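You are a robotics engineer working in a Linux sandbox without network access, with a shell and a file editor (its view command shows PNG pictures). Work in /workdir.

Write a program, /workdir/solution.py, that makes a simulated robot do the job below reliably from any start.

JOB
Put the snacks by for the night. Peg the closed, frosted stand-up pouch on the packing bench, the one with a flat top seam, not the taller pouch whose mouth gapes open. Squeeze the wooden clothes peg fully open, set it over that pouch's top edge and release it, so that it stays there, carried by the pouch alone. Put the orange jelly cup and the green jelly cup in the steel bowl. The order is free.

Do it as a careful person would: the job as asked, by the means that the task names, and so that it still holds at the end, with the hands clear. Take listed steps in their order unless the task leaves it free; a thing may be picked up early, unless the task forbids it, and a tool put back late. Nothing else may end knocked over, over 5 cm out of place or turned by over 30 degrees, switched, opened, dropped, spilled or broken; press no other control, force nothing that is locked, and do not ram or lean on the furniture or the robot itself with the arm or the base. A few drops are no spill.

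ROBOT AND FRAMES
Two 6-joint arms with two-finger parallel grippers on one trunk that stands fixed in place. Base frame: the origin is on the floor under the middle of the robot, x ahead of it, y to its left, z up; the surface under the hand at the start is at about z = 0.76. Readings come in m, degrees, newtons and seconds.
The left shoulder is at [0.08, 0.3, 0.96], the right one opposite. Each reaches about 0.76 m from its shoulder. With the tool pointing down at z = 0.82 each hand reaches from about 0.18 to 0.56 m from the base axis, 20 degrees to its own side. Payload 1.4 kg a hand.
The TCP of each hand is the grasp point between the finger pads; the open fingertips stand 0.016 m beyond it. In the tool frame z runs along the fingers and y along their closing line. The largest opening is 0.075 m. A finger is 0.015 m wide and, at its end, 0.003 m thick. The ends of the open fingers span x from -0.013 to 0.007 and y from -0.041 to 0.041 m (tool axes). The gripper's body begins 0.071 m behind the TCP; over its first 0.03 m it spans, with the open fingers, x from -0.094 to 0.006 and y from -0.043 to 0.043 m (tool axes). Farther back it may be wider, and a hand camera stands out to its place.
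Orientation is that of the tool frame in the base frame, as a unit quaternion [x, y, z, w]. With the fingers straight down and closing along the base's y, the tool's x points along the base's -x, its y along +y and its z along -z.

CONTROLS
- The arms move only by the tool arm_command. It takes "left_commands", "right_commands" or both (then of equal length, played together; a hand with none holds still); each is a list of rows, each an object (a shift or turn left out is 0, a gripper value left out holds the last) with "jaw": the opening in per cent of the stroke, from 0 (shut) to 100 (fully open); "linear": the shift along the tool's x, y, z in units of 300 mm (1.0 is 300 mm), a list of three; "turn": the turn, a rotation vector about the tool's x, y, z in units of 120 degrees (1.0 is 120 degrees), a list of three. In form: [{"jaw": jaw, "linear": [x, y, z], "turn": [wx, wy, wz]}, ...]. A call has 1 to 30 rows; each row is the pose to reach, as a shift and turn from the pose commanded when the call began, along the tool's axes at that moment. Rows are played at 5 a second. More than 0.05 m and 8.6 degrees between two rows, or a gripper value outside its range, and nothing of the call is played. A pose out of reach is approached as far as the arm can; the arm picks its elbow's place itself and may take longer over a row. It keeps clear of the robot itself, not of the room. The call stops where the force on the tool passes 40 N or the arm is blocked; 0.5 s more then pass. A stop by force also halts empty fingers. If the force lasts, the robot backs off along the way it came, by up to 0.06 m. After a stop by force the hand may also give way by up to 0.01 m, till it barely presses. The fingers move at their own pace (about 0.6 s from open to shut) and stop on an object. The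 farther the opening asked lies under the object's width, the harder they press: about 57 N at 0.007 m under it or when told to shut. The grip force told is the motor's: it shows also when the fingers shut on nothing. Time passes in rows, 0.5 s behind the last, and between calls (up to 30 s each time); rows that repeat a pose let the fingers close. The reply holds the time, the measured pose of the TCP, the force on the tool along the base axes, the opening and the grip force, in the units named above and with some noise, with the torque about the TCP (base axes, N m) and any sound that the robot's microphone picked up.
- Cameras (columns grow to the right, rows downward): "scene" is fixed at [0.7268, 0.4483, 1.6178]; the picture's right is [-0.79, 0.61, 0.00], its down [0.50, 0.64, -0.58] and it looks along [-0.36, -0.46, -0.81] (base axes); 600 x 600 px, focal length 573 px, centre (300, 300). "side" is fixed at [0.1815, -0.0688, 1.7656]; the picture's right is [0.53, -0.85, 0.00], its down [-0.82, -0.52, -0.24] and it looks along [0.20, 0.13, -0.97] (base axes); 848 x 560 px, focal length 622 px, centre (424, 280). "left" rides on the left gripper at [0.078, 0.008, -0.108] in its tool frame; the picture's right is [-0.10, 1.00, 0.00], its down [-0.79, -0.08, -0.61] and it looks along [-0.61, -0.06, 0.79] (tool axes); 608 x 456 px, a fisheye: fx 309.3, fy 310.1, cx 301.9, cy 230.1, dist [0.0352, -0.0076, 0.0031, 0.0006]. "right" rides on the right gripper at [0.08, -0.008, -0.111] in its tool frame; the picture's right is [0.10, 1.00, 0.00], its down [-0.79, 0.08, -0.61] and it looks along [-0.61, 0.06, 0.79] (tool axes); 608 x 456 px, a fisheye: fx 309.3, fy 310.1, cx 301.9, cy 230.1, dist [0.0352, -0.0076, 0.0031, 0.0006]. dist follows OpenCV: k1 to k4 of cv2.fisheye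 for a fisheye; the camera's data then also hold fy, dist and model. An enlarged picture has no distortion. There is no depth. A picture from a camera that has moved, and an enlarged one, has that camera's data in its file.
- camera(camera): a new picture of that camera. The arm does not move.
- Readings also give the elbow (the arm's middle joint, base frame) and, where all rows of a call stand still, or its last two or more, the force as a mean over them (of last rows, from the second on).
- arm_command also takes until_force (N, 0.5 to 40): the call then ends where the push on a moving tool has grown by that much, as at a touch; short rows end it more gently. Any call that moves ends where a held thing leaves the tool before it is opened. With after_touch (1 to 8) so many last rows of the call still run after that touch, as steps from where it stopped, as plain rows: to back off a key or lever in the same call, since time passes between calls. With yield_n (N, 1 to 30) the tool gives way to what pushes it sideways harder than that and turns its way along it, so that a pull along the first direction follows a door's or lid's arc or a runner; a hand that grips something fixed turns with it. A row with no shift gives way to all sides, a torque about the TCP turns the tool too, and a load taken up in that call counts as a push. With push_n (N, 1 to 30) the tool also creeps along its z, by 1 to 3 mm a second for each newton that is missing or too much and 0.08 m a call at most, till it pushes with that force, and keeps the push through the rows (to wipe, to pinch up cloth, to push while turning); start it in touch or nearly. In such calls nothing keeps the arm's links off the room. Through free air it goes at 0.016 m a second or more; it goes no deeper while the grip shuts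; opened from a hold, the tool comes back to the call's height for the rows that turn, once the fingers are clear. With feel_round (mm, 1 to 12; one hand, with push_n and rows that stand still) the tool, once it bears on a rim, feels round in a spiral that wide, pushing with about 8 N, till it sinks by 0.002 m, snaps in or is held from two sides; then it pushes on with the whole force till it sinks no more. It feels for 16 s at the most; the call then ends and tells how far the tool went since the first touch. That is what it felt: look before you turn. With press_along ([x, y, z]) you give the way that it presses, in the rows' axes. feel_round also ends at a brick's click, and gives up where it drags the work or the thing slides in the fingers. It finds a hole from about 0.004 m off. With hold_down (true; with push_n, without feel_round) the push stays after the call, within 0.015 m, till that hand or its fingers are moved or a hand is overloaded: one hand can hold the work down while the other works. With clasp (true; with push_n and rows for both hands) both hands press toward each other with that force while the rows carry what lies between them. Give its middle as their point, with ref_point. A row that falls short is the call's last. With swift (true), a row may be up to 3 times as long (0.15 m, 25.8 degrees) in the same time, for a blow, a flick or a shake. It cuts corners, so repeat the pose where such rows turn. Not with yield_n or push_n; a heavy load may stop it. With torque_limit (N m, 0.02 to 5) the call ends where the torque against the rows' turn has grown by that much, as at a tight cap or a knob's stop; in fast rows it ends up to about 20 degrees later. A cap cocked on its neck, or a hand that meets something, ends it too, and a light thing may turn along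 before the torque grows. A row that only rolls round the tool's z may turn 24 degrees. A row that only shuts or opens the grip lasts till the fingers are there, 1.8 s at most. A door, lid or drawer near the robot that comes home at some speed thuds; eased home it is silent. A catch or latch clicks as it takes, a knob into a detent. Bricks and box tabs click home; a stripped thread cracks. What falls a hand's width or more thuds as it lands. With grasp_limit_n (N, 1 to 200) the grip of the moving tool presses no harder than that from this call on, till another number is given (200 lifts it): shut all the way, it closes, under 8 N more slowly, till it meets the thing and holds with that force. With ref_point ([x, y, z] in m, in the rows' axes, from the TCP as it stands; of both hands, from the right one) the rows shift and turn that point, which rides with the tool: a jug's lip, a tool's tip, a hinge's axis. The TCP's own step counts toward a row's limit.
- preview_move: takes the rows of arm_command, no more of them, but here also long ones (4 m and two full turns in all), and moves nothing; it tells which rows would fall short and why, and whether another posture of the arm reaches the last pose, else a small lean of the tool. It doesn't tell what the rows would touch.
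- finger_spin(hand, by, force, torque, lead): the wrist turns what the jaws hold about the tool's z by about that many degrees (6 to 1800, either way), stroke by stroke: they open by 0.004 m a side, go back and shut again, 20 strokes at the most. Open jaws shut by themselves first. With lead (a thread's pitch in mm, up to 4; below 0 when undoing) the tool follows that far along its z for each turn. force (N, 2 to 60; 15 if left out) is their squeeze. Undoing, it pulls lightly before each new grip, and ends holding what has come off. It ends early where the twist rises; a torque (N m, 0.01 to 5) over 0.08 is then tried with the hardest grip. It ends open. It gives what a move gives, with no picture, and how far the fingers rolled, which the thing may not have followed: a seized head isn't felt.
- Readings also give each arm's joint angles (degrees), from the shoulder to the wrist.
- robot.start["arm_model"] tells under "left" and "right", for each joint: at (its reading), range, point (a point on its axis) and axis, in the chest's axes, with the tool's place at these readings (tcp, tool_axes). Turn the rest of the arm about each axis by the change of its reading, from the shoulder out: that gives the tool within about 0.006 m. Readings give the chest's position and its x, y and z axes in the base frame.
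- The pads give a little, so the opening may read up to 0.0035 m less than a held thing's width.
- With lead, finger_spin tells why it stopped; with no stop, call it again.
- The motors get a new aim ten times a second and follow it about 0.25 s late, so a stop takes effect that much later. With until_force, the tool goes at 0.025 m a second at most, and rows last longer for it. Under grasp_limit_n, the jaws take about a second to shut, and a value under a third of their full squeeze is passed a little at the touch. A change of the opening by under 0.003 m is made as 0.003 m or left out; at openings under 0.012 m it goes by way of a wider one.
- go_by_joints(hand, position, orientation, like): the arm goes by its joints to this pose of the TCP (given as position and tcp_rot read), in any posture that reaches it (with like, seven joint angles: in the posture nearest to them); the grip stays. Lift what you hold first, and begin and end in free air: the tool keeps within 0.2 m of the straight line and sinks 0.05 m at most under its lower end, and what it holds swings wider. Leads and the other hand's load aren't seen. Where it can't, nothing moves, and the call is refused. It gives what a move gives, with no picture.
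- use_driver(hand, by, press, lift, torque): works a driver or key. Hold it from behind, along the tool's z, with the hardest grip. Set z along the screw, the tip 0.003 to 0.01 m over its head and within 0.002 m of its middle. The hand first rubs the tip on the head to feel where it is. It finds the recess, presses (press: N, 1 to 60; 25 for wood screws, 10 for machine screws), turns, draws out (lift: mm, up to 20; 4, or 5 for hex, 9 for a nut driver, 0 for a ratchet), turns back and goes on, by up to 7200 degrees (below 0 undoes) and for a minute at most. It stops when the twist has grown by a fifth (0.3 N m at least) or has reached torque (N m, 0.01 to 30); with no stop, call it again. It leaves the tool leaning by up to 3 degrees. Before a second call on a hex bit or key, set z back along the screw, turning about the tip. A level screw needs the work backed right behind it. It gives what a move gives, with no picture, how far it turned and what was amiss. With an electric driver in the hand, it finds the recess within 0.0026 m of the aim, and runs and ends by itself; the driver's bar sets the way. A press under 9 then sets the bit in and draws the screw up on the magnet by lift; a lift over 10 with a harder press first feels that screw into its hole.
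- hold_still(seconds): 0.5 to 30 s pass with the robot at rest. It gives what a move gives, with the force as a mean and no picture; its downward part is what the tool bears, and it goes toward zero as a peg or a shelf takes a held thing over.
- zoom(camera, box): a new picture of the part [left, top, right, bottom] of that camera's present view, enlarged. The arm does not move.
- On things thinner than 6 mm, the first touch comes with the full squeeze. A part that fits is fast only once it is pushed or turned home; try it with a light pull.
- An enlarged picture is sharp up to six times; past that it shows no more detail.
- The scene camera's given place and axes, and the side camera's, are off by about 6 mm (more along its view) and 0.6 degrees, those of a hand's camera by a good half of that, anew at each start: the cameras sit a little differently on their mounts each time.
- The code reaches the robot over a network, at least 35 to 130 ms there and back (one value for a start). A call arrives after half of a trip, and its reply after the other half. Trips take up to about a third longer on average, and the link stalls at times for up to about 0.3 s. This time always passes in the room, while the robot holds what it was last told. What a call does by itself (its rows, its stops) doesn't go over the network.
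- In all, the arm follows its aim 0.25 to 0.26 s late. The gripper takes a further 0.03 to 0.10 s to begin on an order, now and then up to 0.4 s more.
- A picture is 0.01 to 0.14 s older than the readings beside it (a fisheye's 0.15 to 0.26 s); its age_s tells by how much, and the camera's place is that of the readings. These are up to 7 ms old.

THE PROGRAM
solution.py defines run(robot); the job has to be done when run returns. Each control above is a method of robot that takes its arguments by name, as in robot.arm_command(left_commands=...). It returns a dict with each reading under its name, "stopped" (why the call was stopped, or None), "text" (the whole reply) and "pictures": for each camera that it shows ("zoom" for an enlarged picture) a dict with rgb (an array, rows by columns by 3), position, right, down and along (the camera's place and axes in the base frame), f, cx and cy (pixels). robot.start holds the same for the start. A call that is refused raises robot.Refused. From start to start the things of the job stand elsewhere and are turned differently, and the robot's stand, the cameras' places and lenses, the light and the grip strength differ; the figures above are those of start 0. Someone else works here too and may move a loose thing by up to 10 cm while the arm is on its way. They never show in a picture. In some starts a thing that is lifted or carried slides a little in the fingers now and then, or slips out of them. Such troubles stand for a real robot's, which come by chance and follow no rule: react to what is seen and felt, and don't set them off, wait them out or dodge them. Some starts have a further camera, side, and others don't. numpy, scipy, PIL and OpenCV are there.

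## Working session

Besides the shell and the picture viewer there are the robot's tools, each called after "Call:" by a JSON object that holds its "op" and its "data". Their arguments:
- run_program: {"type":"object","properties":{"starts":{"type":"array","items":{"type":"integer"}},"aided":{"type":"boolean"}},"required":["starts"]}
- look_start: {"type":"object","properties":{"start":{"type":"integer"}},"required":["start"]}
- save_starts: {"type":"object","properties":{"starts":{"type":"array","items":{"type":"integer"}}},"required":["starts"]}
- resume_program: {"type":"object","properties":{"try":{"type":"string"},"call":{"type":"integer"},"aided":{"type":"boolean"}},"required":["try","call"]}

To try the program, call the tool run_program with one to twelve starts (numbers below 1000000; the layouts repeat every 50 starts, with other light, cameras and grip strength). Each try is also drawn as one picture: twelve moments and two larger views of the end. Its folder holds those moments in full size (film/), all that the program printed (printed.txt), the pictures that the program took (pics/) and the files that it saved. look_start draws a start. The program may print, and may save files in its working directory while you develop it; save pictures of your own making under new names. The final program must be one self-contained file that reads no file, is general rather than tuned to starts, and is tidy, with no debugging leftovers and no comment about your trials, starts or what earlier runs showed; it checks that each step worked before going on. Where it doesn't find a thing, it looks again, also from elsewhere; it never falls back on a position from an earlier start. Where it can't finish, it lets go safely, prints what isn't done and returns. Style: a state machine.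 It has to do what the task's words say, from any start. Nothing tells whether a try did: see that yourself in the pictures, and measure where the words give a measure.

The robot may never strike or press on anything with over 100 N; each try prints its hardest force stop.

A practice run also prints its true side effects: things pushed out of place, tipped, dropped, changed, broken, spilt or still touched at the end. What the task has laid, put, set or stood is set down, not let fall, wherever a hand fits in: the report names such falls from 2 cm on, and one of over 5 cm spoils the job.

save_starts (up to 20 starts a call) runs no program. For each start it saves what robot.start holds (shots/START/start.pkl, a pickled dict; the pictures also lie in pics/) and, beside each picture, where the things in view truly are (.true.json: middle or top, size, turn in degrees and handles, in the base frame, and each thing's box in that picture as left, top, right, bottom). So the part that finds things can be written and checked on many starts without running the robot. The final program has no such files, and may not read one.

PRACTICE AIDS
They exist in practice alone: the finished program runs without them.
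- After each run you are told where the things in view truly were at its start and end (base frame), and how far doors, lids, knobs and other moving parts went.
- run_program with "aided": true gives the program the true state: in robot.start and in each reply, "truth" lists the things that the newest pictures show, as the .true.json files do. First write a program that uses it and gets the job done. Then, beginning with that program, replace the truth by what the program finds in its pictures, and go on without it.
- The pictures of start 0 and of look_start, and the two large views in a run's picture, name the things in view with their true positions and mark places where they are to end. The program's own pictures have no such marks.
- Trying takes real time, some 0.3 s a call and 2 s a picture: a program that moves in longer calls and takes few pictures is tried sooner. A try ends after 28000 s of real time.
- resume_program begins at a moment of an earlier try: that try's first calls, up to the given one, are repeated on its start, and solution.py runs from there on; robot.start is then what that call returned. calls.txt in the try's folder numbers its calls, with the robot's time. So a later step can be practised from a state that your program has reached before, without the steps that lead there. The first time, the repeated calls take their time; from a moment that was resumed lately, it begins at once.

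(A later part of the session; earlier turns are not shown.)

```bash
cd /workdir; cat src/e_job.py
```

```text
# ------------------------------------------------------------------ the job

TASKS = {'green': 'the green jelly cup in the bowl', 'orange': 'the orange jelly cup in the bowl',
         'peg': 'the peg on the closed pouch'}  # the peg comes last, so that nothing brushes it off
MOST_STEPS = 100  # states passed for one task
PRECISION = {'peg': 0.0014, **dict.fromkeys(CUPS, 0.002)}
GRIP_FORCE = {'peg': 200, **dict.fromkeys(CUPS, 18)}
GRIP_WIDTH = {'peg': (0.003, 0.0145), **dict.fromkeys(CUPS, (0.012, 0.042))}
TAILS_SHUT = 0.012  # the width over the peg's tails with nothing in its mouth
TAILS_OPEN = (0.0052, 0.0093)  # the same when it is fully open: the less, the nearer to its end it is held
TAILS_TAPER = 0.21
SHUT_FORCE, OPEN_FORCE = 3, 28  # too little to open the peg, and enough to keep it open
EASING = (14, 6)  # the forces by which the squeeze is let off
CREEP = (0.0007, 0.0003, 0.0008, 0.5, 1.2, 2.5)  # how far the squeezed peg may move between the fingers
DAB_STEP = 0.0015
JAW, ASIDE = 0.0038, 0.006  # from the middle of the open peg's mouth to a jaw, and to where that lands well
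SPOTS = np.linspace(-0.005, 0.005, 101)
LOOKOUTS = ((0.4, 0.0), (0.4, 0.25), (0.4, -0.25), (0.58, 0.15), (0.58, -0.15))


def need(found, trouble):
    """The option that a planner has found, if it is fit."""
    merit, option = found
    if not np.isfinite(merit):
        raise Setback(trouble)
    return option


def aside(mouth):
    """Where across the seam the mouth has to be for its higher jaw to land on the top edge."""
    return np.copysign(ASIDE, -mouth[Y, X] + 0.03)


class Job:
    """A state machine: each state is a method that returns the next state."""

    def __init__(self, robot):
        self.robot, self.link = robot, Link(robot)
        self.arms = self.link.arms
        self.plan = Planner(self.arms)
        self.places = self.plan.places
        self.todo, self.given_up = list(TASKS), []
        self.steps = self.setbacks = self.searches = 0  # counted for each task
        self.trouble = None
        self.vain_sights = []  # the directions from which a thing was not to be seen
        self.task = self.todo[0]
        self.arm = None  # the arm at work
        self.grip = None  # the pose that the thing is to have in its hand
        self.taker = None  # the arm that will set the peg
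        self.pinch = None  # the width over the open peg's tails in that hand
        self.pouch = None  # the pouch's pose as that hand's camera sees it
        self.seat = None  # the pose that the peg's mouth is to have, in the seam's frame
        self.edge = None  # the height of the top edge as the arm feels it
        self.overrun = None  # how far below that the last dab was aimed
        self.odds = None  # how likely the peg goes over the seam at each of the spots across it
        self.bite, self.depth = BITE, None  # how far it is to go over the seam, and has gone
        self.wood = None  # its tones in the hand's camera
        self.nudged = np.zeros(3)  # how far the places are shifted from where the fixed cameras show them
        self.sightings = 0  # how often these were compared with a hand's camera

    def run(self):
        state = self.prepare
        while state is not None and self.steps < MOST_STEPS + 4:
            self.steps += 1
            try:
                state = state() if self.steps < MOST_STEPS else self.give_up()
            except Askew:
                state = self.approach
            except (Setback, self.robot.Refused) as trouble:
                print(f'{state.__name__}: {trouble}')
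                self.trouble, state = trouble, self.recover
        undone = [TASKS[name] for name in self.given_up + self.todo]
        print('Not done: ' + '; '.join(undone) if undone else 'All done.')

    def next_task(self):
        self.todo.pop(0)
        self.steps = self.setbacks = self.searches = 0
        self.vain_sights.clear()
        return self.choose

    # ---------------------------------------------------------- states

    def prepare(self):
        """Corrects the cameras, notes the sealer and takes the arms out of the view."""
        views = {name: View(picture, self.link.gains[name]) for name, picture in self.robot.start['pictures'].items()}
        sealer = find_sealer(views.values())
        if sealer is not None:
            self.places['sealer'] = sealer
        for arm in self.arms.values():
            self.calibrate(arm)
            arm.follow([HOME])
        bowls = [self.locate('bowl', name, views[name]) for name in self.link.fixed]
        if len(bowls) == 2 and all(bowl is not None for bowl in bowls):
            self.link.offsets[self.link.fixed[1]][:2] = (at(bowls[0]) - at(bowls[1]))[:2]
        self.plan.map_bench(views[self.link.fixed[0]])
        return self.choose

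    def choose(self):
        """Looks over the bench and picks what to do next."""
        if not self.todo:
            return None
        self.task = self.todo[0]
        self.survey()
        for name in ('pouch', 'bowl', self.task):
            if name not in self.places and name not in self.loads() and not self.search(name):
                print(f'The {name} is not to be found.')
                self.searches += 1
                return self.choose if self.searches < 3 else self.give_up
        if self.plan.in_bowl(self.task):
            return self.next_task()
        return self.deliver if self.loads() else self.inspect

    def inspect(self):
        """Looks at the thing from a safe distance; at the peg from its side, to tell tails from mouth."""
        name, place = self.task, self.places[self.task]
        across = footprint(name, place)[0][:3, Y]

        def cost(toward_camera):
            slant = 8 * abs(abs(toward_camera @ across) - 0.72) if name == 'peg' else 1 - toward_camera[:, Z]
            return slant + sum(2 * (toward_camera @ sight > 0.95) for sight in self.vain_sights)

        if name == 'peg':
            self.choose_taker()
        options, favourite = [], self.taker if name == 'peg' else self.choose_grasp()[0]
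        for arm in self.arms.values():
            merit, tool = self.plan.vantage(arm, at(place), cost, skip=(name,))
            options.append((merit + 2 * (arm is favourite), (arm, tool)))
        self.arm, tool = need(max(options, key=first), f'no place to look at the {name} from')
        self.travel(self.arm, tool)
        self.survey()
        view = self.link.look(self.arm.name)
        place = self.locate(name, self.arm.name, view, at(self.places[name]), 0.12)
        if place is None:
            sight = at(view.frame) - at(self.places.pop(name))
            self.vain_sights.append(sight / norm(sight))
            raise Setback(f'the {name} is not where it was')
        self.anchor(name, place)
        if self.nudged.any():
            self.trim_cameras()
        if name == 'peg':
            self.note(name, orient_peg(self.link.look(self.arm.name, at(place), 0.05), place))
        return self.take

    def take(self):
        """Brings the open fingers near the thing under the eye of the hand's camera."""
        name = self.task
        arm, tool = self.choose_grasp()
        if tool is None:
            raise Setback(f'no hand can get at the {name}')
        self.arm, self.grip = arm, inverse(tool) @ self.places[name]
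        self.go_home(self.plan.other(arm))
        arm.grip(OPENING[name])
        self.travel(arm, tool @ shift(z=-0.05))
        for back in (0.05, 0.02):
            seen = self.track(arm, name, 0.02 + 0.8 * back)
            if back > 0.02 and apart(seen, tool @ self.grip) > 0.03:
                return self.take
            arm.place(self.grasp_on(seen) @ shift(z=-back), 0.25 * back - 0.002)
        return self.close_in

    def close_in(self):
        """Corrects until the fingers stand beside the thing, as low as the bench lets them."""
        arm, name, above = self.arm, self.task, 1.0
        for step in range(8):
            seen = self.track(arm, name, 0.02)
            goal = self.grasp_on(seen)
            if norm(at(inverse(arm.tool) @ goal) * [1, 0.5, 1]) < PRECISION[name] * (1.1 + step / 5):
                grip = inverse(arm.tool) @ seen
                grip[Y, 3] = 0
                arm.held = Held(name, between_pads(grip) if name == 'peg' else grip)
                del self.places[name]
                return self.lift
            above, before = (at(arm.tool) - at(goal))[Z], above
            if max(before - 0.001, 0.0015) < above < 0.006 and before > 0.0015:
                self.grip = inverse(shift(z=above) @ goal) @ goal @ self.grip
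                goal = shift(z=2 * above) @ goal
            arm.line(goal, 0.3)
        raise Setback(f'the fingers do not get to the {name}')

    def lift(self):
        """Grips the thing and lifts it. A peg pinched by its tails is tried once, then carried shut."""
        arm = self.arm
        arm.grip(0, GRIP_FORCE[self.task])
        self.feel_load(arm)
        if arm.held.by_tails:
            self.squeeze_open(arm)
            self.pinch = arm.width
            arm.grip(0, SHUT_FORCE)
        arm.line(shift(z=0.03) @ arm.tool @ shift(z=-0.015))
        self.feel_load(arm)
        return self.deliver

    def deliver(self):
        """Decides where the thing in the hand goes."""
        arm = self.arm
        if self.task == 'peg':
            return self.approach if arm.held.by_tails else self.relay
        if arm is self.bowl_arm() or self.plan.into_bowl(arm, arm.held.grip)[0] > -2.5:
            return self.put_in_bowl
        return self.relay

    def relay(self):
        """Sets the thing down where the other hand gets at it."""
        self.set_down(self.arm)
        self.go_home(self.arm)
        return self.choose

    def put_in_bowl(self):
        """Lowers the cup into the bowl and lets go; the next look tells whether it is there."""
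        arm = self.arm
        way = need(self.plan.into_bowl(arm, arm.held.grip), 'the bowl is out of reach')
        self.travel(arm, way[-1])
        self.feel_load(arm)
        bowl, quality = fit_bowl(self.link.look(arm.name), self.places['bowl'], (0.012, 0.012, 0.008, 3, 3, 1))
        if quality < 0.4 or apart(bowl, self.places['bowl']) > 0.03:
            raise Setback('the bowl is not where it was')
        self.anchor('bowl', bowl)
        way = need(self.plan.into_bowl(arm, arm.held.grip), 'the bowl is out of reach')
        self.travel(arm, way[-1])
        for tool in way[-2:0:-1]:
            arm.place(tool, 0.004)
            self.feel_load(arm)
        arm.line(way[0], 0.3)
        self.release(arm)
        for tool in way[1:]:
            arm.line(tool)
        self.go_home(arm)
        return self.choose

    def approach(self):
        """Carries the peg, mouth down, to a place above the pouch."""
        arm = self.arm
        self.nudge(-self.nudged)
        self.places.pop('perch', None)
        self.pouch = self.places['pouch']
        merit, self.seat = self.plan.onto_pouch(arm, arm.held.grip)
        if not np.isfinite(merit):
            raise BadGrip('the top of the pouch is out of reach')
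        tool = self.pouch @ SEAM @ self.seat @ inverse(arm.held.grip @ MOUTH)
        self.travel(arm, shift(z=0.01) @ tool @ shift(z=-0.05))
        return self.hover

    def hover(self):
        """Squeezes the peg fully open and brings one of its jaws just above the pouch's top edge."""
        arm = self.arm
        self.squeeze_open(arm)
        for height, reach in ((0.018, 0.03), (0.012, 0.005), (0.012, 0.005)):
            self.see_load(arm)
            mouth = self.see_mouth(arm, reach)
            goal = shift(0, aside(self.seat), height) @ self.seat
            arm.place(self.pouch @ SEAM @ goal @ inverse(self.pouch @ SEAM @ mouth) @ arm.tool, pace=0.3)
        return self.feel_edge

    def feel_edge(self):
        """Dabs lower and lower until that jaw lands on the top edge at the same height again and again."""
        mouth, aim = self.see_mouth(self.arm), aside(self.seat)
        across, above = at(mouth)[1:]
        aside_by, drop, heights = aim - across, above - 0.004, []
        while above > -0.009 and len(heights) < 20:
            across, above, height = self.dab(aside_by, drop)
            heights = sorted([*heights, height])
            landings = np.sum(heights < heights[0] + 0.0015)
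            aside_by, drop = (aim - across) / 2, DAB_STEP * (landings < 5)
            for level in (heights[:4], heights[1:5]):
                if len(level) == 4 and np.ptp(level) < 0.0008 and level[0] < heights[0] + 0.0012 and above < 0.006:
                    self.edge = np.median(level) + JAW * abs(mouth[Y, X])
                    self.overrun = DAB_STEP * (min(np.sum(heights < level[0] + 0.0012), 5) - 0.5)
                    self.odds = np.exp(-(SPOTS / 0.0025) ** 2)
                    return self.straddle
        raise BadGrip("the pouch's top edge is not to be felt")

    def straddle(self):
        """Dabs until the mouth rests just deep enough over the seam; each dab tells more of where that is."""
        mouth, aim = self.see_mouth(self.arm), SPOTS[self.odds.argmax()]
        aside_by, drop, misses, hits = aim - at(mouth)[Y], self.bite - self.overrun, 0, 0
        for count in range(40):
            across, _, height = self.dab(aside_by, drop)
            depth, near = self.edge - height, np.exp(-((SPOTS - across) / 0.0012) ** 2)
            if depth > 0.0007 + JAW * abs(mouth[Y, X]):
                self.odds, misses, hits = self.odds * (1 + 9 * near), 0, hits + 1
                aim, aside_by, drop = across, 0.0, max(0.8 / hits, 0.3) * (self.bite - depth)
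            elif depth < -0.001:
                aside_by, drop, misses = (aim - across) / 2, 0.3 * (self.bite - depth) * (misses < 4), misses + 1
            else:
                self.odds, start = self.odds * (1 - 0.7 * near), (aim + across) / 2
                aim = SPOTS[self.odds.argmax()]
                aside_by, drop, misses = aim - start, 0.0007 * (misses < 4), misses + 1
            if abs(depth - self.bite) < 0.0006 + 0.00001 * count:
                self.depth = self.overrun = depth
                return self.ease
        raise BadGrip('the peg does not go over the seam')

    def ease(self):
        """Lets off the squeeze until the peg's spring bears on the seam; if the arm sags meanwhile, sets it anew."""
        arm = self.arm
        empty, mouth = (2 * TAILS_SHUT + arm.width) / 3, arm.held.grip @ MOUTH
        edge = at(arm.tool @ mouth)[Z] + self.depth
        for force in EASING:
            arm.grip(0, force)
            if not BITES[0] < edge - at(arm.tool @ mouth)[Z] < BITES[1]:
                self.bite = (self.bite + BITES[0] + 0.0006) / 2
                self.squeeze_open(arm)
                self.see_load(arm)
                return self.straddle
            if arm.width > empty:
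                self.squeeze_open(arm)
                raise BadGrip("the seam is not between the peg's jaws")
            if arm.squeeze > force + 10:
< truncated lines 309-321 >
... def check_peg(self):
        """Waits a little and looks whether the pouch carries the peg."""
        arm, peg = self.arm, self.places['perch']
        self.robot.hold_still(seconds=4)
        cover = peg_cover(self.link.look(arm.name, at(peg), 0.07), peg, self.wood)
        self.back_off(arm, (0.02, 0.04), (0, 0.04), (0.03, 0))
        self.go_home(arm)
        if cover < 0.85:
            raise Setback('the peg has not stayed on the pouch')
        return self.next_task()

    def recover(self):
        """Frees the arms after a setback; mostly keeps a well held thing for another go."""
        self.setbacks += 1
        self.free_arms(keep=self.setbacks % 4 and not isinstance(self.trouble, BadGrip))
        return self.choose

    def give_up(self):
        """Sets down what is held and leaves the task undone."""
        self.free_arms(keep=False)
        self.given_up.append(self.task)
        return self.next_task()

    # ---------------------------------------------------------- choosing

    def bowl_arm(self):
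        return min(self.arms.values(), key=lambda arm: apart(arm.frames(HOME)[0], self.places['bowl']))

    def choose_taker(self):
        """Picks the arm that will set the peg."""
        options = [(self.plan.onto_pouch(arm, TAIL_GRIP)[0] + (arm is self.taker), arm) for arm in self.arms.values()]
        self.taker = need(max(options, key=first), 'the top of the pouch is out of reach')

    def direct_grasp(self, place):
        """The arm that can take the thing straight on to its goal, with its grasp's merit and pose."""
        if self.task in CUPS:
            return self.bowl_arm(), *self.plan.grasp(self.bowl_arm(), self.task, place)
        found = self.plan.grasp(self.taker, 'peg', place, by_tails=True) if on_its_side(place) else (-np.inf, None)
        return self.taker, *found

    def relay_pose(self, arm, grip):
        """The merit and the tool's pose of setting the thing down for the hand that takes it on."""
        return self.plan.onto_bench(arm, self.task, grip, lambda place: self.direct_grasp(place)[1])

    def grasp_on(self, seen):
        """The tool's pose for the chosen grip on the thing where the hand's camera sees it."""
        arm, name = self.arm, self.task
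        tool = pose(at(seen @ inverse(self.grip)), (self.places[name] @ inverse(self.grip))[:3, :3])
        if self.plan.clearance(arm, arm.solve(tool)[0], arm.width, (name, 'bench')) < -0.012:
            raise Setback(f'there is no room to take the {name}')
        return tool

    def choose_grasp(self):
        """The arm and the tool's pose for taking the thing, by way of a relay if that is much easier."""
        name, place = self.task, self.places[self.task]
        arm, merit, tool = self.direct_grasp(place)
        options = [(merit + 2 + self.steps / 10, (arm, tool))]
        for arm, facing in itertools.product(self.arms.values(), (0, 180) if name == 'peg' else [0]):
            merit, tool = self.plan.grasp(arm, name, place, facing=facing)
            if name == 'peg' and merit - 2 > options[0][0]:
                merit += max(self.relay_pose(arm, between_pads(inverse(tool) @ place))[0], -30)
            elif name == 'peg':
                continue
            options.append((merit, (arm, tool)))
        return max(options, key=first)[1]

    # ---------------------------------------------------------- finding things

    def calibrate(self, arm):
        """Corrects the place of the hand's camera by where it shows the fingertips."""
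        for _ in range(4):
            view = self.link.look(arm.name, at(arm.tool @ shift(0.006, 0, 0.016)), 0.058)
            tips = find_fingertips(view, arm.tool, arm.width)
            if tips is not None:
                true, rays = tips[0], tips[1] - at(view.frame)
                rays /= norm(rays, axis=1, keepdims=True)
                across = np.eye(3) - rays[:, :, None] * rays[:, None, :]
                camera = np.linalg.solve(across.sum(0), np.einsum('kij,kj->i', across, true))
                if norm(across[0] @ (true[0] - camera)) < 0.0008 and norm(camera - at(view.frame)) < 0.016:
                    self.link.offsets[arm.name] += (camera - at(view.frame)) @ arm.tool[:3, :3]
                    return
            arm.line(shift(-0.01, 0, 0.035) @ arm.tool)

    def locate(self, name, camera, view, around=(0.5, 0.0), half=0.42):
        """A thing's pose as one camera sees it, or None."""
        tilt, height = (3, 0.012) if camera in self.arms else (0.6, 0.002)
        doubt = (0.01, 0.01, height, tilt, tilt, 5)
        if name in CUPS:
            inside = cup_in_bowl(view, name, self.places['bowl']) if 'bowl' in self.places else None
            if inside is not None:
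                return inside
            fits = (fit_any_cup(self.link.look(camera, at(guess), 0.05), name, guess, doubt)
                    for guess in rough_cups(view, name, around, half)[:3])
        elif name == 'peg':
            fits = (fit_lying_peg(self.link.look(camera, at(guess), 0.06), guess, doubt)
                    for guess in rough_pegs(view, around, half))
        elif name == 'bowl':
            fits = (fit_bowl(view, guess, doubt) for guess in rough_bowls(view, around, half))
        else:
            guesses = sorted(rough_pouches(view, around, half), key=lambda guess: norm(at(guess)[:2] - around[:2]))
            closes = ((self.link.look(camera, at(guess), 0.1), guess) for guess in guesses[:3])
            fits = (fit_pouch(close, match_pouch(close, guess, 0.045, range(0, 360, 3)), doubt)
                    for close, guess in closes)
        return next((place for place, quality in fits if quality > 0.6 and not self.plan.on_sealer(view, place)), None)

    def note(self, name, place):
        self.places[name] = settle(name, place)

    def survey(self):
        """Looks anew, with the fixed cameras, for all that stands on the bench; what is hidden keeps its place."""
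        self.nudge(-self.nudged)
        wanted = [name for name in ('bowl', 'pouch', *TASKS) if name not in self.loads()]
        for camera in self.link.fixed:
            if wanted:
                view = self.link.look(camera)
                self.plan.map_bench(view)
            for name in list(wanted):
                area = (at(self.places[name]), 0.18) if name in self.places else ()
                place = self.locate(name, camera, view, *area)
                if place is not None:
                    self.note(name, place)
                    wanted.remove(name)

    def search(self, name):
        """Looks for a thing with a hand's camera from several places, and with the fixed cameras again."""
        points = [np.r_[spot, BENCH] for spot in LOOKOUTS]
        if name in CUPS:
            points.insert(0, at(self.places['bowl']) - BOWL_DEPTH * UP)
        for point in points:
            options = [(*self.plan.vantage(arm, point, lambda toward: 3 - 3 * toward[:, Z], (0.36, 0.42), ('bowl',)), arm)
                       for arm in self.arms.values() if arm.held is None]
            merit, tool, arm = max(options, key=first)
            if np.isfinite(merit):
                self.travel(arm, tool)
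                self.survey()
                place = self.locate(name, arm.name, self.link.look(arm.name), point, 0.2)
                if place is not None:
                    self.note(name, place)
                self.go_home(arm)
            if name in self.places:
                return True
        return False

    def anchor(self, name, place):
        """Takes a hand camera's word for where a thing is; a small difference applies to all known places."""
        move = (at(place) - at(self.places[name])) * [1, 1, 0]
        if norm(move) < (0.03 if self.sightings else 0.06):
            self.nudge(move)
        self.note(name, place)

    def nudge(self, move):
        self.nudged = self.nudged + move
        for name in self.places:
            self.places[name] = pose(move) @ self.places[name]

    def trim_cameras(self):
        """Corrects the fixed cameras by the mean of the differences that the hands' cameras have shown."""
        self.sightings += 1
        share = self.nudged / self.sightings
        self.nudged = self.nudged - share
        self.plan.map_frame = pose(share) @ self.plan.map_frame
        for camera in self.link.fixed:
            self.link.offsets[camera] += share

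    def track(self, arm, name, reach):
        """The pose of a cup or the peg, seen from close by."""
        known = self.places[name]
        foot, rest = footprint(name, known)
        view = self.link.look(arm.name, at(known), 0.04 + reach)
        doubt = (0.008, 0.008, 0.008, 3, 3, 4)
        if name == 'peg':
            roughs, fit = rough_pegs(view, at(foot), 0.04 + reach), lambda guess: fit_lying_peg(view, guess, doubt)
        else:
            roughs, fit = rough_cups(view, name, at(foot), 0.03 + reach), lambda guess: fit_cup(view, name, guess, doubt)
        guesses = [known, *(pose([*at(rough)[:2], BENCH], foot[:3, :3]) @ rest for rough in roughs[:1])]
        place, quality = max(map(fit, guesses), key=second)
        if quality < 0.5 or apart(place, known) > reach:
            raise Setback(f'the {name} is not where it was')
        self.anchor(name, place)
        return place

    def see_load(self, arm):
        """Measures anew how the open peg sits between the fingers, where it may have slid or swung."""
        self.feel_load(arm)
        grip = between_pads(arm.held.grip @ shift((self.pinch - arm.width) / TAILS_TAPER))
        view = self.link.look(arm.name, at(arm.tool @ grip), 0.055)
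        peg, quality = fit_open_peg(view, arm.tool @ grip, (0.003, 0.002, 0.001, 1, 1.2, 4))
        if quality < 0.5:
            raise BadGrip('the peg does not sit well between the fingers')
        arm.held, self.pinch, self.wood = Held('peg', inverse(arm.tool) @ peg), arm.width, jaw_tones(view, peg)
        if norm(untwist(inverse(grip) @ arm.held.grip)[3:]) > 14:
            raise Setback('the peg has swung between the fingers')

    def see_mouth(self, arm, reach=0.0):
        """The pose of the held peg's mouth in the seam's frame; with a reach, the pouch is sought anew."""
        peg = arm.tool @ arm.held.grip
        view = self.link.look(arm.name, (at(peg) + at(self.pouch)) / 2, 0.065 + reach)
        crept, quality = fit_open_peg(view, peg, CREEP)
        if quality > 0.6:
            slide, swing = untwist(inverse(peg @ PINCH) @ crept @ PINCH)[[0, 5]]
            arm.held, peg = Held('peg', arm.held.grip @ PINCH @ shift(slide) @ turn(Z, swing) @ inverse(PINCH)), crept
        pouch, quality = self.pouch, 0.0
        if not reach:
            pouch, quality = fit_pouch(view, match_pouch(view, pouch, 0.008, [0]), (0.005, 0.005, 0.003, 0.2, 0.5, 1))
        if quality < 0.3:
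            pouch, quality = seek_pouch(view, self.pouch, reach + 0.01)
            if quality < 0.4:
                raise Setback('the pouch is not where it was')
        self.pouch = pouch
        self.anchor('pouch', pouch)
        return inverse(pouch @ SEAM) @ peg @ MOUTH

    # ---------------------------------------------------------- moving and holding

    def travel(self, arm, goal):
        joints = goal if goal.ndim == 1 else arm.solve(goal)[0]
        stopped = arm.follow(self.plan.route(arm, joints), 1.0 if arm.held is None else 0.7)
        if stopped:
            raise Setback(f'the {arm.name} arm stopped: {stopped}')

    def go_home(self, arm):
        if norm(arm.joints - HOME) > 4:
            self.travel(arm, HOME)

    def back_off(self, arm, *moves):
        """Makes the first of these moves (back along the fingers, up) that is within reach."""
        for back, up in moves:
            goal = shift(z=up) @ arm.tool @ shift(z=-back)
            if arm.solve(goal)[1] > 1:
                arm.line(goal, 0.3)
                return

    def free_arms(self, keep):
        """Takes both arms out of the way, the empty one first."""
        for arm in sorted(self.arms.values(), key=lambda arm: arm.held is not None):
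            if arm.held is not None and not self.bears(arm):
                arm.held = None
            if arm.held is None and arm.width < 0.02:
                arm.grip(0.044)
            if self.plan.clearance(arm, arm.joints, arm.width) < 0.015:
                passing = arm.held is None and self.loads()
                self.back_off(arm, *([(0.06, 0)] if passing else []), (0.01, 0.04), (0, 0.03), (0.04, 0))
            if arm.held is not None and arm.held.by_tails:
                arm.grip(0, SHUT_FORCE)
            if arm.held is not None and not keep:
                self.set_down(arm)
            self.go_home(arm)

    def dab(self, aside_by, drop):
        """One stroke of the peg, that much farther across the seam and lower than the last.

        Returns where its mouth is then seen, across and above the seam, and its height by the readings.
        """
        arm = self.arm
        stopped = arm.stroke(arm.held.grip @ MOUTH, (self.pouch @ SEAM)[:3, Y] * [1, 1, 0], aside_by, drop)
        if stopped:
            raise Setback(f'the {arm.name} arm stopped: {stopped}')
        mouth = self.see_mouth(arm)
        if abs(arm.width - self.pinch) > 0.00055 or (abs(mouth - self.seat)[[Y, X], [Y, X]] > (0.09, 0.22)).any():
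            self.back_off(arm, (0, 0.03))
            raise Askew
        return *at(mouth)[1:], at(self.pouch @ SEAM @ mouth)[Z]

    def loads(self):
        return [arm.held.name for arm in self.arms.values() if arm.held is not None]

    def bears(self, arm):
        least, most = GRIP_WIDTH[arm.held.name]
        return least < arm.width < most

    def feel_load(self, arm):
        if not self.bears(arm):
            raise Setback(f'the {arm.held.name} is not in the {arm.name} hand')

    def squeeze_open(self, arm):
        """Squeezes the peg's tails with all force, then just enough to keep it fully open."""
        arm.grip(0, OPEN_FORCE)
        width = arm.grip(0)
        arm.grip(0, OPEN_FORCE)
        self.feel_load(arm)
        if not TAILS_OPEN[0] < width < TAILS_OPEN[1]:
            raise BadGrip('the peg is not held so that it opens well')

    def release(self, arm):
        arm.grip(RELEASE[arm.held.name])
        arm.held = None

    def set_down(self, arm):
        name = arm.held.name
        tool = need(self.relay_pose(arm, arm.held.grip), f'no place to set the {name} down')
        self.go_home(self.plan.other(arm))
        self.travel(arm, shift(z=0.05) @ tool)
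        arm.place(shift(z=0.015) @ tool)
        arm.line(tool, 0.2)
        for _ in range(4):
            before = at(arm.tool)[Z]
            arm.line(shift(z=-0.006) @ arm.tool, 0.2)
            if before - at(arm.tool)[Z] < 0.0025:
                break
        self.note(name, arm.tool @ arm.held.grip)
        self.release(arm)
        self.back_off(arm, (0.03, -0.012))
        self.back_off(arm, (0.01, 0.03), (0, 0.04))


def run(robot):
    Job(robot).run()
```

```bash
cd /workdir; sed -n 305,325p src/e_job.py; cat src/d_plan.py
```

```text
            if arm.width > empty:
                self.squeeze_open(arm)
                raise BadGrip("the seam is not between the peg's jaws")
            if arm.squeeze > force + 10:
                raise BadGrip('the grip does not ease')
        return self.let_go

    def let_go(self):
        """Opens the fingers and draws them back from the peg."""
        arm = self.arm
        self.places['perch'] = arm.tool @ arm.held.grip
        self.release(arm)
        arm.grip(0.045)
        self.back_off(arm, (0.03, 0), (0.02, 0.03))
        return self.check_peg

    def check_peg(self):
        """Waits a little and looks whether the pouch carries the peg."""
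        arm, peg = self.arm, self.places['perch']
        self.robot.hold_still(seconds=4)
        cover = peg_cover(self.link.look(arm.name, at(peg), 0.07), peg, self.wood)
# ------------------------------------------------------------------ planning

BOXES = {  # boxes that cover each thing: frame and half size
    'peg': [(shift(), PEG_HALF)],
    'perch': [(shift(), PEG_HALF + 0.005)],  # where the peg may still sit on the pouch
    'pouch': [(SEAM @ shift(z=-0.08), (0.076, 0.013, 0.08)), (SEAM @ shift(z=-0.098), (0.074, 0.034, 0.062))],
    'sealer': [(shift(), SEALER_HALF + 0.015), (SEALER_LEVER, (0.18, 0.04, 0.035))],
    **dict.fromkeys(CUPS, [(shift(z=0.011), (0.018, 0.018, 0.012))]),
}
SHELF = shift(0.02, 0, 0.8), (0.11, 0.4, 0.16)  # carries the arms
OPENING = {'peg': 0.028, **dict.fromkeys(CUPS, 0.052)}
RELEASE = {'peg': 0.021, **dict.fromkeys(CUPS, 0.044)}
SLANT = 60  # between the fingers and the peg that they have pinched on the bench
TIPPED = 56  # the peg, rolled that far onto an edge, falls on its side
TAIL_GRIP = shift(0.0155, 0, 0.025) @ turn(Y, SLANT - 90) @ turn(X, -90)  # its pose in that hand
BITE, BITES = 0.0028, (0.0015, 0.0042)  # how far the peg's mouth goes over the seam: only the very edge is stiff enough to carry it


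def between_pads(grip):
    """The nearest pose in the tool frame in which two of the peg's faces lie flat on the pads."""
    across = abs(grip[Y, :3]).argmax()
    grip = grip @ turn(X, 180 * (grip[Y, across] < 0))
    turned = Rotation.from_rotvec(np.cross(grip[:3, across], [0, 1, 0])).as_matrix()
    return pose(at(grip) * [1, 0, 1], turned @ grip[:3, :3])


def on_its_side(peg):
    """Whether the peg lies so that a hand can pinch its tails from above."""
    return abs(peg[Z, Y]) > 0.7


def box_distance(frame, half, points):
    beyond = abs(carry(inverse(frame), points)) - half
    return norm(np.maximum(beyond, 0), axis=-1) + np.minimum(beyond.max(-1), 0)


def ball_distance(points, middles, radii):
    squares = (points ** 2).sum(-1)[..., None] - 2 * points @ middles.T + (middles ** 2).sum(-1)
    return (np.sqrt(np.maximum(squares, 0)) - radii).min(-1)


def distance_to(name, frame, points):
    if name != 'bowl':
        return np.min([box_distance(frame @ part, half, points) for part, half in BOXES[name]], 0)
    local = points - at(frame)
    out, up = norm(local[..., :2], axis=-1), local[..., Z]
    wall = abs(np.minimum(BOWL_SPHERE - np.hypot(out, up + 0.003), up + BOWL_DEPTH))
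    return np.minimum(np.hypot(out - 0.097, up) - 0.003, np.where(up < 0, wall, 1))


class Held:
    """A thing in a hand, with its pose in the tool frame."""

    def __init__(self, name, grip):
        self.name, self.grip = name, grip
        self.by_tails = name == 'peg' and abs(grip[Y, Z]) > 0.7 and at(inverse(grip) @ PADS)[X] < -0.008
        if name == 'peg':
            middles, radius = grid(np.linspace(-0.03, 0.03, 5), [0], [0]).T, 0.006
        else:
            middles, radius = np.r_[circle(0.015, 0.003, 8), [[0, 0, 0.017]]], 0.005
        self.balls = np.c_[carry(grip, middles), np.full(len(middles), radius)]


class Planner:
    """Knows where the things stand, and picks poses and routes that keep clear of them.

    A merit is zero at best, and -inf where nothing is fit.
    """

    def __init__(self, arms):
        self.arms = arms
        self.places = {}
        self.random = np.random.default_rng(0)
        self.map_frame, self.bare = shift(0.5, 0, BENCH), np.zeros((201, 201), np.uint8)

    def other(self, arm):
        return next(other for other in self.arms.values() if other is not arm)

    def map_bench(self, view):
        self.bare |= view.flatten(view.colour('bench'), self.map_frame, 0.5, 0.005) > 0.5

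    def bare_around(self, points):
        """How far the bench is bare around points on it."""
        reach = cv2.distanceTransform(cv2.morphologyEx(self.bare, cv2.MORPH_CLOSE, disc(3)), cv2.DIST_L2, 5)
        cells = (points - at(self.map_frame))[..., 1::-1] / 0.005 + 100
        return 0.005 * map_coordinates(reach, np.moveaxis(cells, -1, 0), order=1)

    def on_sealer(self, view, place):
        """Whether what a camera shows at a place is in fact a part of the sealer."""
        sight = np.linspace(at(place), at(view.frame), 100)
        return 'sealer' in self.places and box_distance(self.places['sealer'], SEALER_HALF, sight).min() < 0

    def in_bowl(self, name):
        return name in CUPS and {name, 'bowl'} <= set(self.places) and apart(self.places[name], self.places['bowl']) < 0.066

    def room(self, points, skip=()):
        """The distance from points to the nearest thing."""
        gaps = [distance_to(name, frame, points) for name, frame in self.places.items() if name not in skip]
        return np.min([np.ones(points.shape[:-1]), *gaps], 0)

    def gaps(self, arm, joints, width, skip=()):
        """The gap from each of the arm's balls to anything.

        Skipping the bench spares only fingers and load; skipping the other arm counts on its going home.
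        """
        middles, radii = arm.balls(joints, width, None if 'load' in skip else arm.held)
        gaps = np.minimum(self.room(middles, skip),
                          middles[..., Z] - BENCH + 0.025 * ('bench' in skip) * (radii < 0.018))
        gaps[..., :-9] = np.minimum(gaps[..., :-9], box_distance(*SHELF, middles[..., :-9, :]))
        other = self.other(arm)
        others = other.balls(HOME if 'arm' in skip else other.joints, other.width, other.held)
        return np.minimum(gaps, ball_distance(middles, *others) - 0.015) - radii

    def clearance(self, *conditions):
        return self.gaps(*conditions).min(-1)

    def rate(self, arm, ways, width, skip=(), need=0.006, want=0.03):
        """The merits of ways (candidate, step, pose), by the arm's slack and clearance."""
        joints, slack = arm.solve(ways)
        gaps = self.gaps(arm, joints, width, skip).min(1, initial=1)
        slack, gap, limbs = slack.min(1), gaps.min(1, initial=1), gaps[:, -9:].min(1, initial=1)
        merit = 400 * np.minimum(gap, 0) + sum(weight * np.minimum(share - 1, 0) for weight, share
                                               in ((2, gap / want), (3, limbs / 0.04), (1.5, slack / 18)))
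        return np.where((gap > need) & (slack > 3), merit, -np.inf)

    def best(self, arm, ways, cost, options, *conditions):
        """The best merit among ways that have a cost, and the option that belongs to it."""
        fit = np.flatnonzero(arm.solve(ways)[1].min(1, initial=99) > 3)
        fit, found = fit[np.argsort(cost[fit])], (-np.inf, None)
        for some in np.array_split(fit, len(fit) // 100 + 1):
            if not len(some) or -cost[some[0]] < found[0]:
                break
            merit = self.rate(arm, ways[some], *conditions) - cost[some]
            if merit.max() > found[0]:
                found = merit.max(), options[some[merit.argmax()]]
        return found

    def route(self, arm, goal):
        """The shortest of a few chains of joint positions to the goal that soon gains a good clearance."""
        start = arm.joints
        ends = np.array([start, goal])[:, None]
        end_gaps, end_balls = self.gaps(arm, ends, arm.width), arm.balls(ends, arm.width, arm.held)[0]
        lifts = np.array([(0, -a, -b, 0, 0, 0) for a, b in ((0, 0), (8, 0), (8, 8), (20, 0), (15, 15), (32, 10))])
        chains = [[start, start + a, *middle, goal + b, goal] for middle in ([], [HOME]) for a in lifts for b in lifts]
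        chains.sort(key=lambda chain: norm(np.diff(chain, axis=0) * [1, 1, 1, 0.5, 0.5, 0.3], axis=1).sum())
        detours = self.random.uniform(-1, 1, (200, 2, 6)) * [15, 12, 12, 20, 15, 15] + [0, -12, -5, 0, 0, 0]
        most, best = -np.inf, None
        for chain in chains + [[start, start + a, *middle, goal + b, goal] for a, b in detours for middle in ([], [HOME])]:
            path = through(chain, 15)
            gaps = self.gaps(arm, path, arm.width)
            gone = norm(arm.balls(path, arm.width, arm.held)[0] - end_balls, axis=-1)
            spare = (gaps - np.minimum((end_gaps + 0.25 * gone).min(0), 0.04)).min() + 0.004
            clear = (gaps > np.minimum(end_gaps.min(0) - 0.004, 0.012)).all()
            if clear and spare > most and arm.solve(arm.frames(path)[-1])[1].min() > 0:
                most, best = spare, chain[1:]
            if most > 0 or best is not None and chain is chains[-1]:
                break
        if best is None:
            raise Setback(f'no clear way for the {arm.name} arm')
        return best

    def vantage(self, arm, point, cost, distances=(0.26, 0.32), skip=()):
        """A pose well clear of everything from which the hand's camera sees a point."""
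        yaw, tilt, roll, aim, away = grid(range(-135, 136, 15), range(0, 61, 10), range(-90, 91, 30), (8, 20), distances)
        sights = pose(point) @ turn(Z, yaw) @ FINGERS_DOWN @ turn(Y, -tilt) @ turn(Z, roll)
        tools = sights @ shift(z=-away) @ turn(Y, aim) @ pose(-CAMERA)
        rays = carry(sights, grid([0], [0], -np.linspace(0.02, 0.25, 12)).T)
        blocked = np.interp(self.room(rays, skip).min(1), (0.005, 0.02, 0.03), (9, 3, 0))
        cost = cost(-sights[:, :3, Z]) + blocked + norm(arm.solve(tools)[0] - arm.joints, axis=1) / 200
        return self.best(arm, tools[:, None], cost, tools, arm.width, (), 0.035, 0.07)

    def grasp(self, arm, name, place, by_tails=False, facing=0):
        """The tool's pose on a cup, on the upper half of the peg or, if that lies on its side, on its tails."""
        foot, rest = footprint(name, place)
        if by_tails:
            yaw, tilt, roll = grid([180], (SLANT - 90, SLANT - 85), (-7, 0, 7))
            foot, height, cost = foot @ PINCH, 0.003, (tilt + 90 - SLANT) / 3 + abs(roll) / 5
        elif name == 'peg':
            yaw, tilt, roll = grid([facing], range(-10, 31, 5), (-14, -7, 0, 7, 14))
            cost = (tilt / 15 - 0.6) ** 2 + abs(roll) / 10
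            foot, height = (foot @ shift(0.02), 0.0025) if on_its_side(place) else (foot @ shift(0.008), 0.007)
        else:
            lying = abs(rest[Z, Z]) < 0.9
            yaw, tilt, roll = grid(range(0, 360, 180 if lying else 10), range(-20, 41, 10), [0])
            cost, height = abs(tilt - 20) / 60, 0.005
        axes = turn(Z, yaw) @ FINGERS_DOWN @ turn(X, roll) @ turn(Y, -tilt)
        corners = [(x, y, z) for x, z in ((0.006, 0), (-0.005, 0), (-0.024, -0.02)) for y in (-0.008, 0.008)]
        tips = shift(z=height - carry(axes, corners)[..., Z].min(1)) @ axes @ shift(z=-0.016)
        pads = at(tips @ PADS) * [1, 1, 0]
        tools = foot @ pose(-pads) @ tips
        ways = tools[:, None] @ shift(z=-np.array([0, 0.025, 0.05]))
        stretch = max(apart(foot, arm.frames(HOME)[0]) - 0.47, 0)
        cost = cost + abs(arm.solve(tools)[0][:, 5]) / 300 + stretch / 0.07
        return self.best(arm, ways, cost, tools, OPENING[name], (name, 'bench', 'arm', 'load'), -0.008)

    def into_bowl(self, arm, grip):
        """The tool's pose for letting go of a cup low inside the bowl, and the way out from there."""
        middle, half = np.array([(-0.03, 0, 0, 40, 0, 0), (0.045, 0.04, 30, 30, 115, 1)])
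        found = -np.inf, None
        for spread, count in ((1, 20000), (0.3, 4000), (0.3, 4000), (0.1, 2000)):
            draws = middle + spread * half * self.random.uniform(-1, 1, (count, 6))
            ways, cost = self.bowl_ways(arm, grip, *draws.T)
            merit, k = self.best(arm, ways, cost, range(count), RELEASE[arm.held.name], ('bench', 'load', 'arm', *CUPS), -0.02, 0.015)
            if merit > found[0]:
                found, middle = (merit, ways[k]), draws[k]
        return found

    def bowl_ways(self, arm, grip, out, aside, yaw, tilt, roll, spare):
        """Ways out of the bowl for a cup held just above its wall, and their costs."""
        bowl = self.places['bowl']
        outward = at(bowl) - at(arm.frames(HOME)[0])
        facing = pose(at(bowl)) @ turn(Z, np.degrees(np.arctan2(outward[Y], outward[X])))
        cups = turn(Z, yaw) @ FINGERS_DOWN @ turn(Y, -tilt) @ turn(Z, roll) @ grip
        cups = shift(out, aside) @ pose(-carry(cups, [(0, 0, 0.008)])[:, 0]) @ cups
        points = carry(cups, np.concatenate([piece[::3] for piece in CUP]))
        wall = -0.003 - np.sqrt(np.maximum(BOWL_SPHERE ** 2 - (points[..., :2] ** 2).sum(-1), 0))
        fall = 0.07 * spare ** 4
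        height = (np.maximum(wall, -BOWL_DEPTH) - points[..., Z]).max(1) + 0.005 + fall
        cups = facing @ shift(z=height) @ cups
        ups, backs = np.array([(0, 0.02, 0.05, 0.09), (0, 0, 0.01, 0.025)])
        ways = shift(z=ups) @ (cups @ inverse(grip))[:, None] @ shift(z=-backs)
        others = [self.places[name] for name in CUPS if self.in_bowl(name)]
        if others:
            crowding = np.maximum(0.046 - apart(cups, others[0]), 0) / 0.007
        else:
            crowding = np.maximum(0.5 - abs(aside) / 0.04, 0)
        return ways, (height + BOWL_DEPTH + fall) / 0.015 + (1 - cups[:, Z, Z]) + crowding

    def onto_bench(self, arm, name, grip, usefulness):
        """The tool's pose for setting a thing on bare bench, where it is of the most use.

        A peg that is held by its sides is set on an edge, so that it tips over.
        """
        x, y, yaw, tilt = self.random.uniform((0.28, -0.3, -180, -25), (0.52, 0.3, 180, 40), (30000, 4)).T
        if name == 'peg' and abs(grip[Y, Y]) > 0.7:
            loads = turn(Z, yaw) @ turn(X, np.sign(tilt) * TIPPED) @ turn(X, 180 * (grip[Z, Z] > 0))
        else:
            loads = turn(Z, yaw) @ FINGERS_DOWN @ turn(Y, -tilt) @ pose(-at(grip)) @ grip
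        shape = np.concatenate(peg_slats() if name == 'peg' else [piece[::3] for piece in CUP])
        height = -carry(loads, shape)[..., Z].min(1)
        loads = shift(x, y, BENCH + height) @ loads
        free = np.minimum(self.bare_around(at(loads)), self.room(at(loads), (name,)) - 0.01)
        cost = np.hypot(x - 0.38, y) / 0.3 + height / 0.004 - np.minimum(free, 0.08) / 0.03
        some = np.flatnonzero(free > 0.04)
        some = some[arm.solve(loads[some] @ inverse(grip))[1] > 3]
        some = some[np.argsort(cost[some])[:1500]]
        ways = shift(z=np.array([0, 0.05])) @ (loads[some] @ inverse(grip))[:, None]
        merit = self.rate(arm, ways, RELEASE[name], (name, 'bench', 'arm'), 0.002) - cost[some]
        rated = [(merit[k] + max(usefulness(loads[some[k]]), -20), ways[k, 0]) for k in np.argsort(-merit)[:600:6]]
        return max(rated, key=first, default=(-np.inf, None))

    def onto_pouch(self, arm, grip):
        """The pose of the peg's mouth on the top edge, in the seam's frame, with the rolls in the camera's view."""
        flip, along, skew, tip, lean = grid((0, 180), np.linspace(0.005, 0.045, 5), (-3, 0, 3),
                                            range(-12, 13, 3), range(-8, 9, 4))
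        seats = turn(Z, flip) @ shift(-along) @ turn(Z, 90 + skew) @ turn(Y, 90 + tip) @ turn(Z, lean)
        tools = self.places['pouch'] @ SEAM @ seats @ inverse(grip @ MOUTH)
        ways = np.stack([shift(z=-BITE) @ tools, shift(z=0.02) @ tools, shift(z=0.01) @ tools @ shift(z=-0.05)], 1)
        ends = carry(inverse(shift(z=0.01) @ tools) @ self.places['pouch'], ROLL_ENDS) - CAMERA
        unseen = np.mean(ends[..., X] > 0.05 * ends[..., Z], -1)
        cost = along / 0.08 + abs(skew) / 4 + abs(tip) / 10 + (tip / 10) ** 2 + abs(lean) / 6 + 4 * unseen
        return self.best(arm, ways, cost, seats, 0.045, ('peg', 'arm', 'load'), 0.002, 0.02)
```

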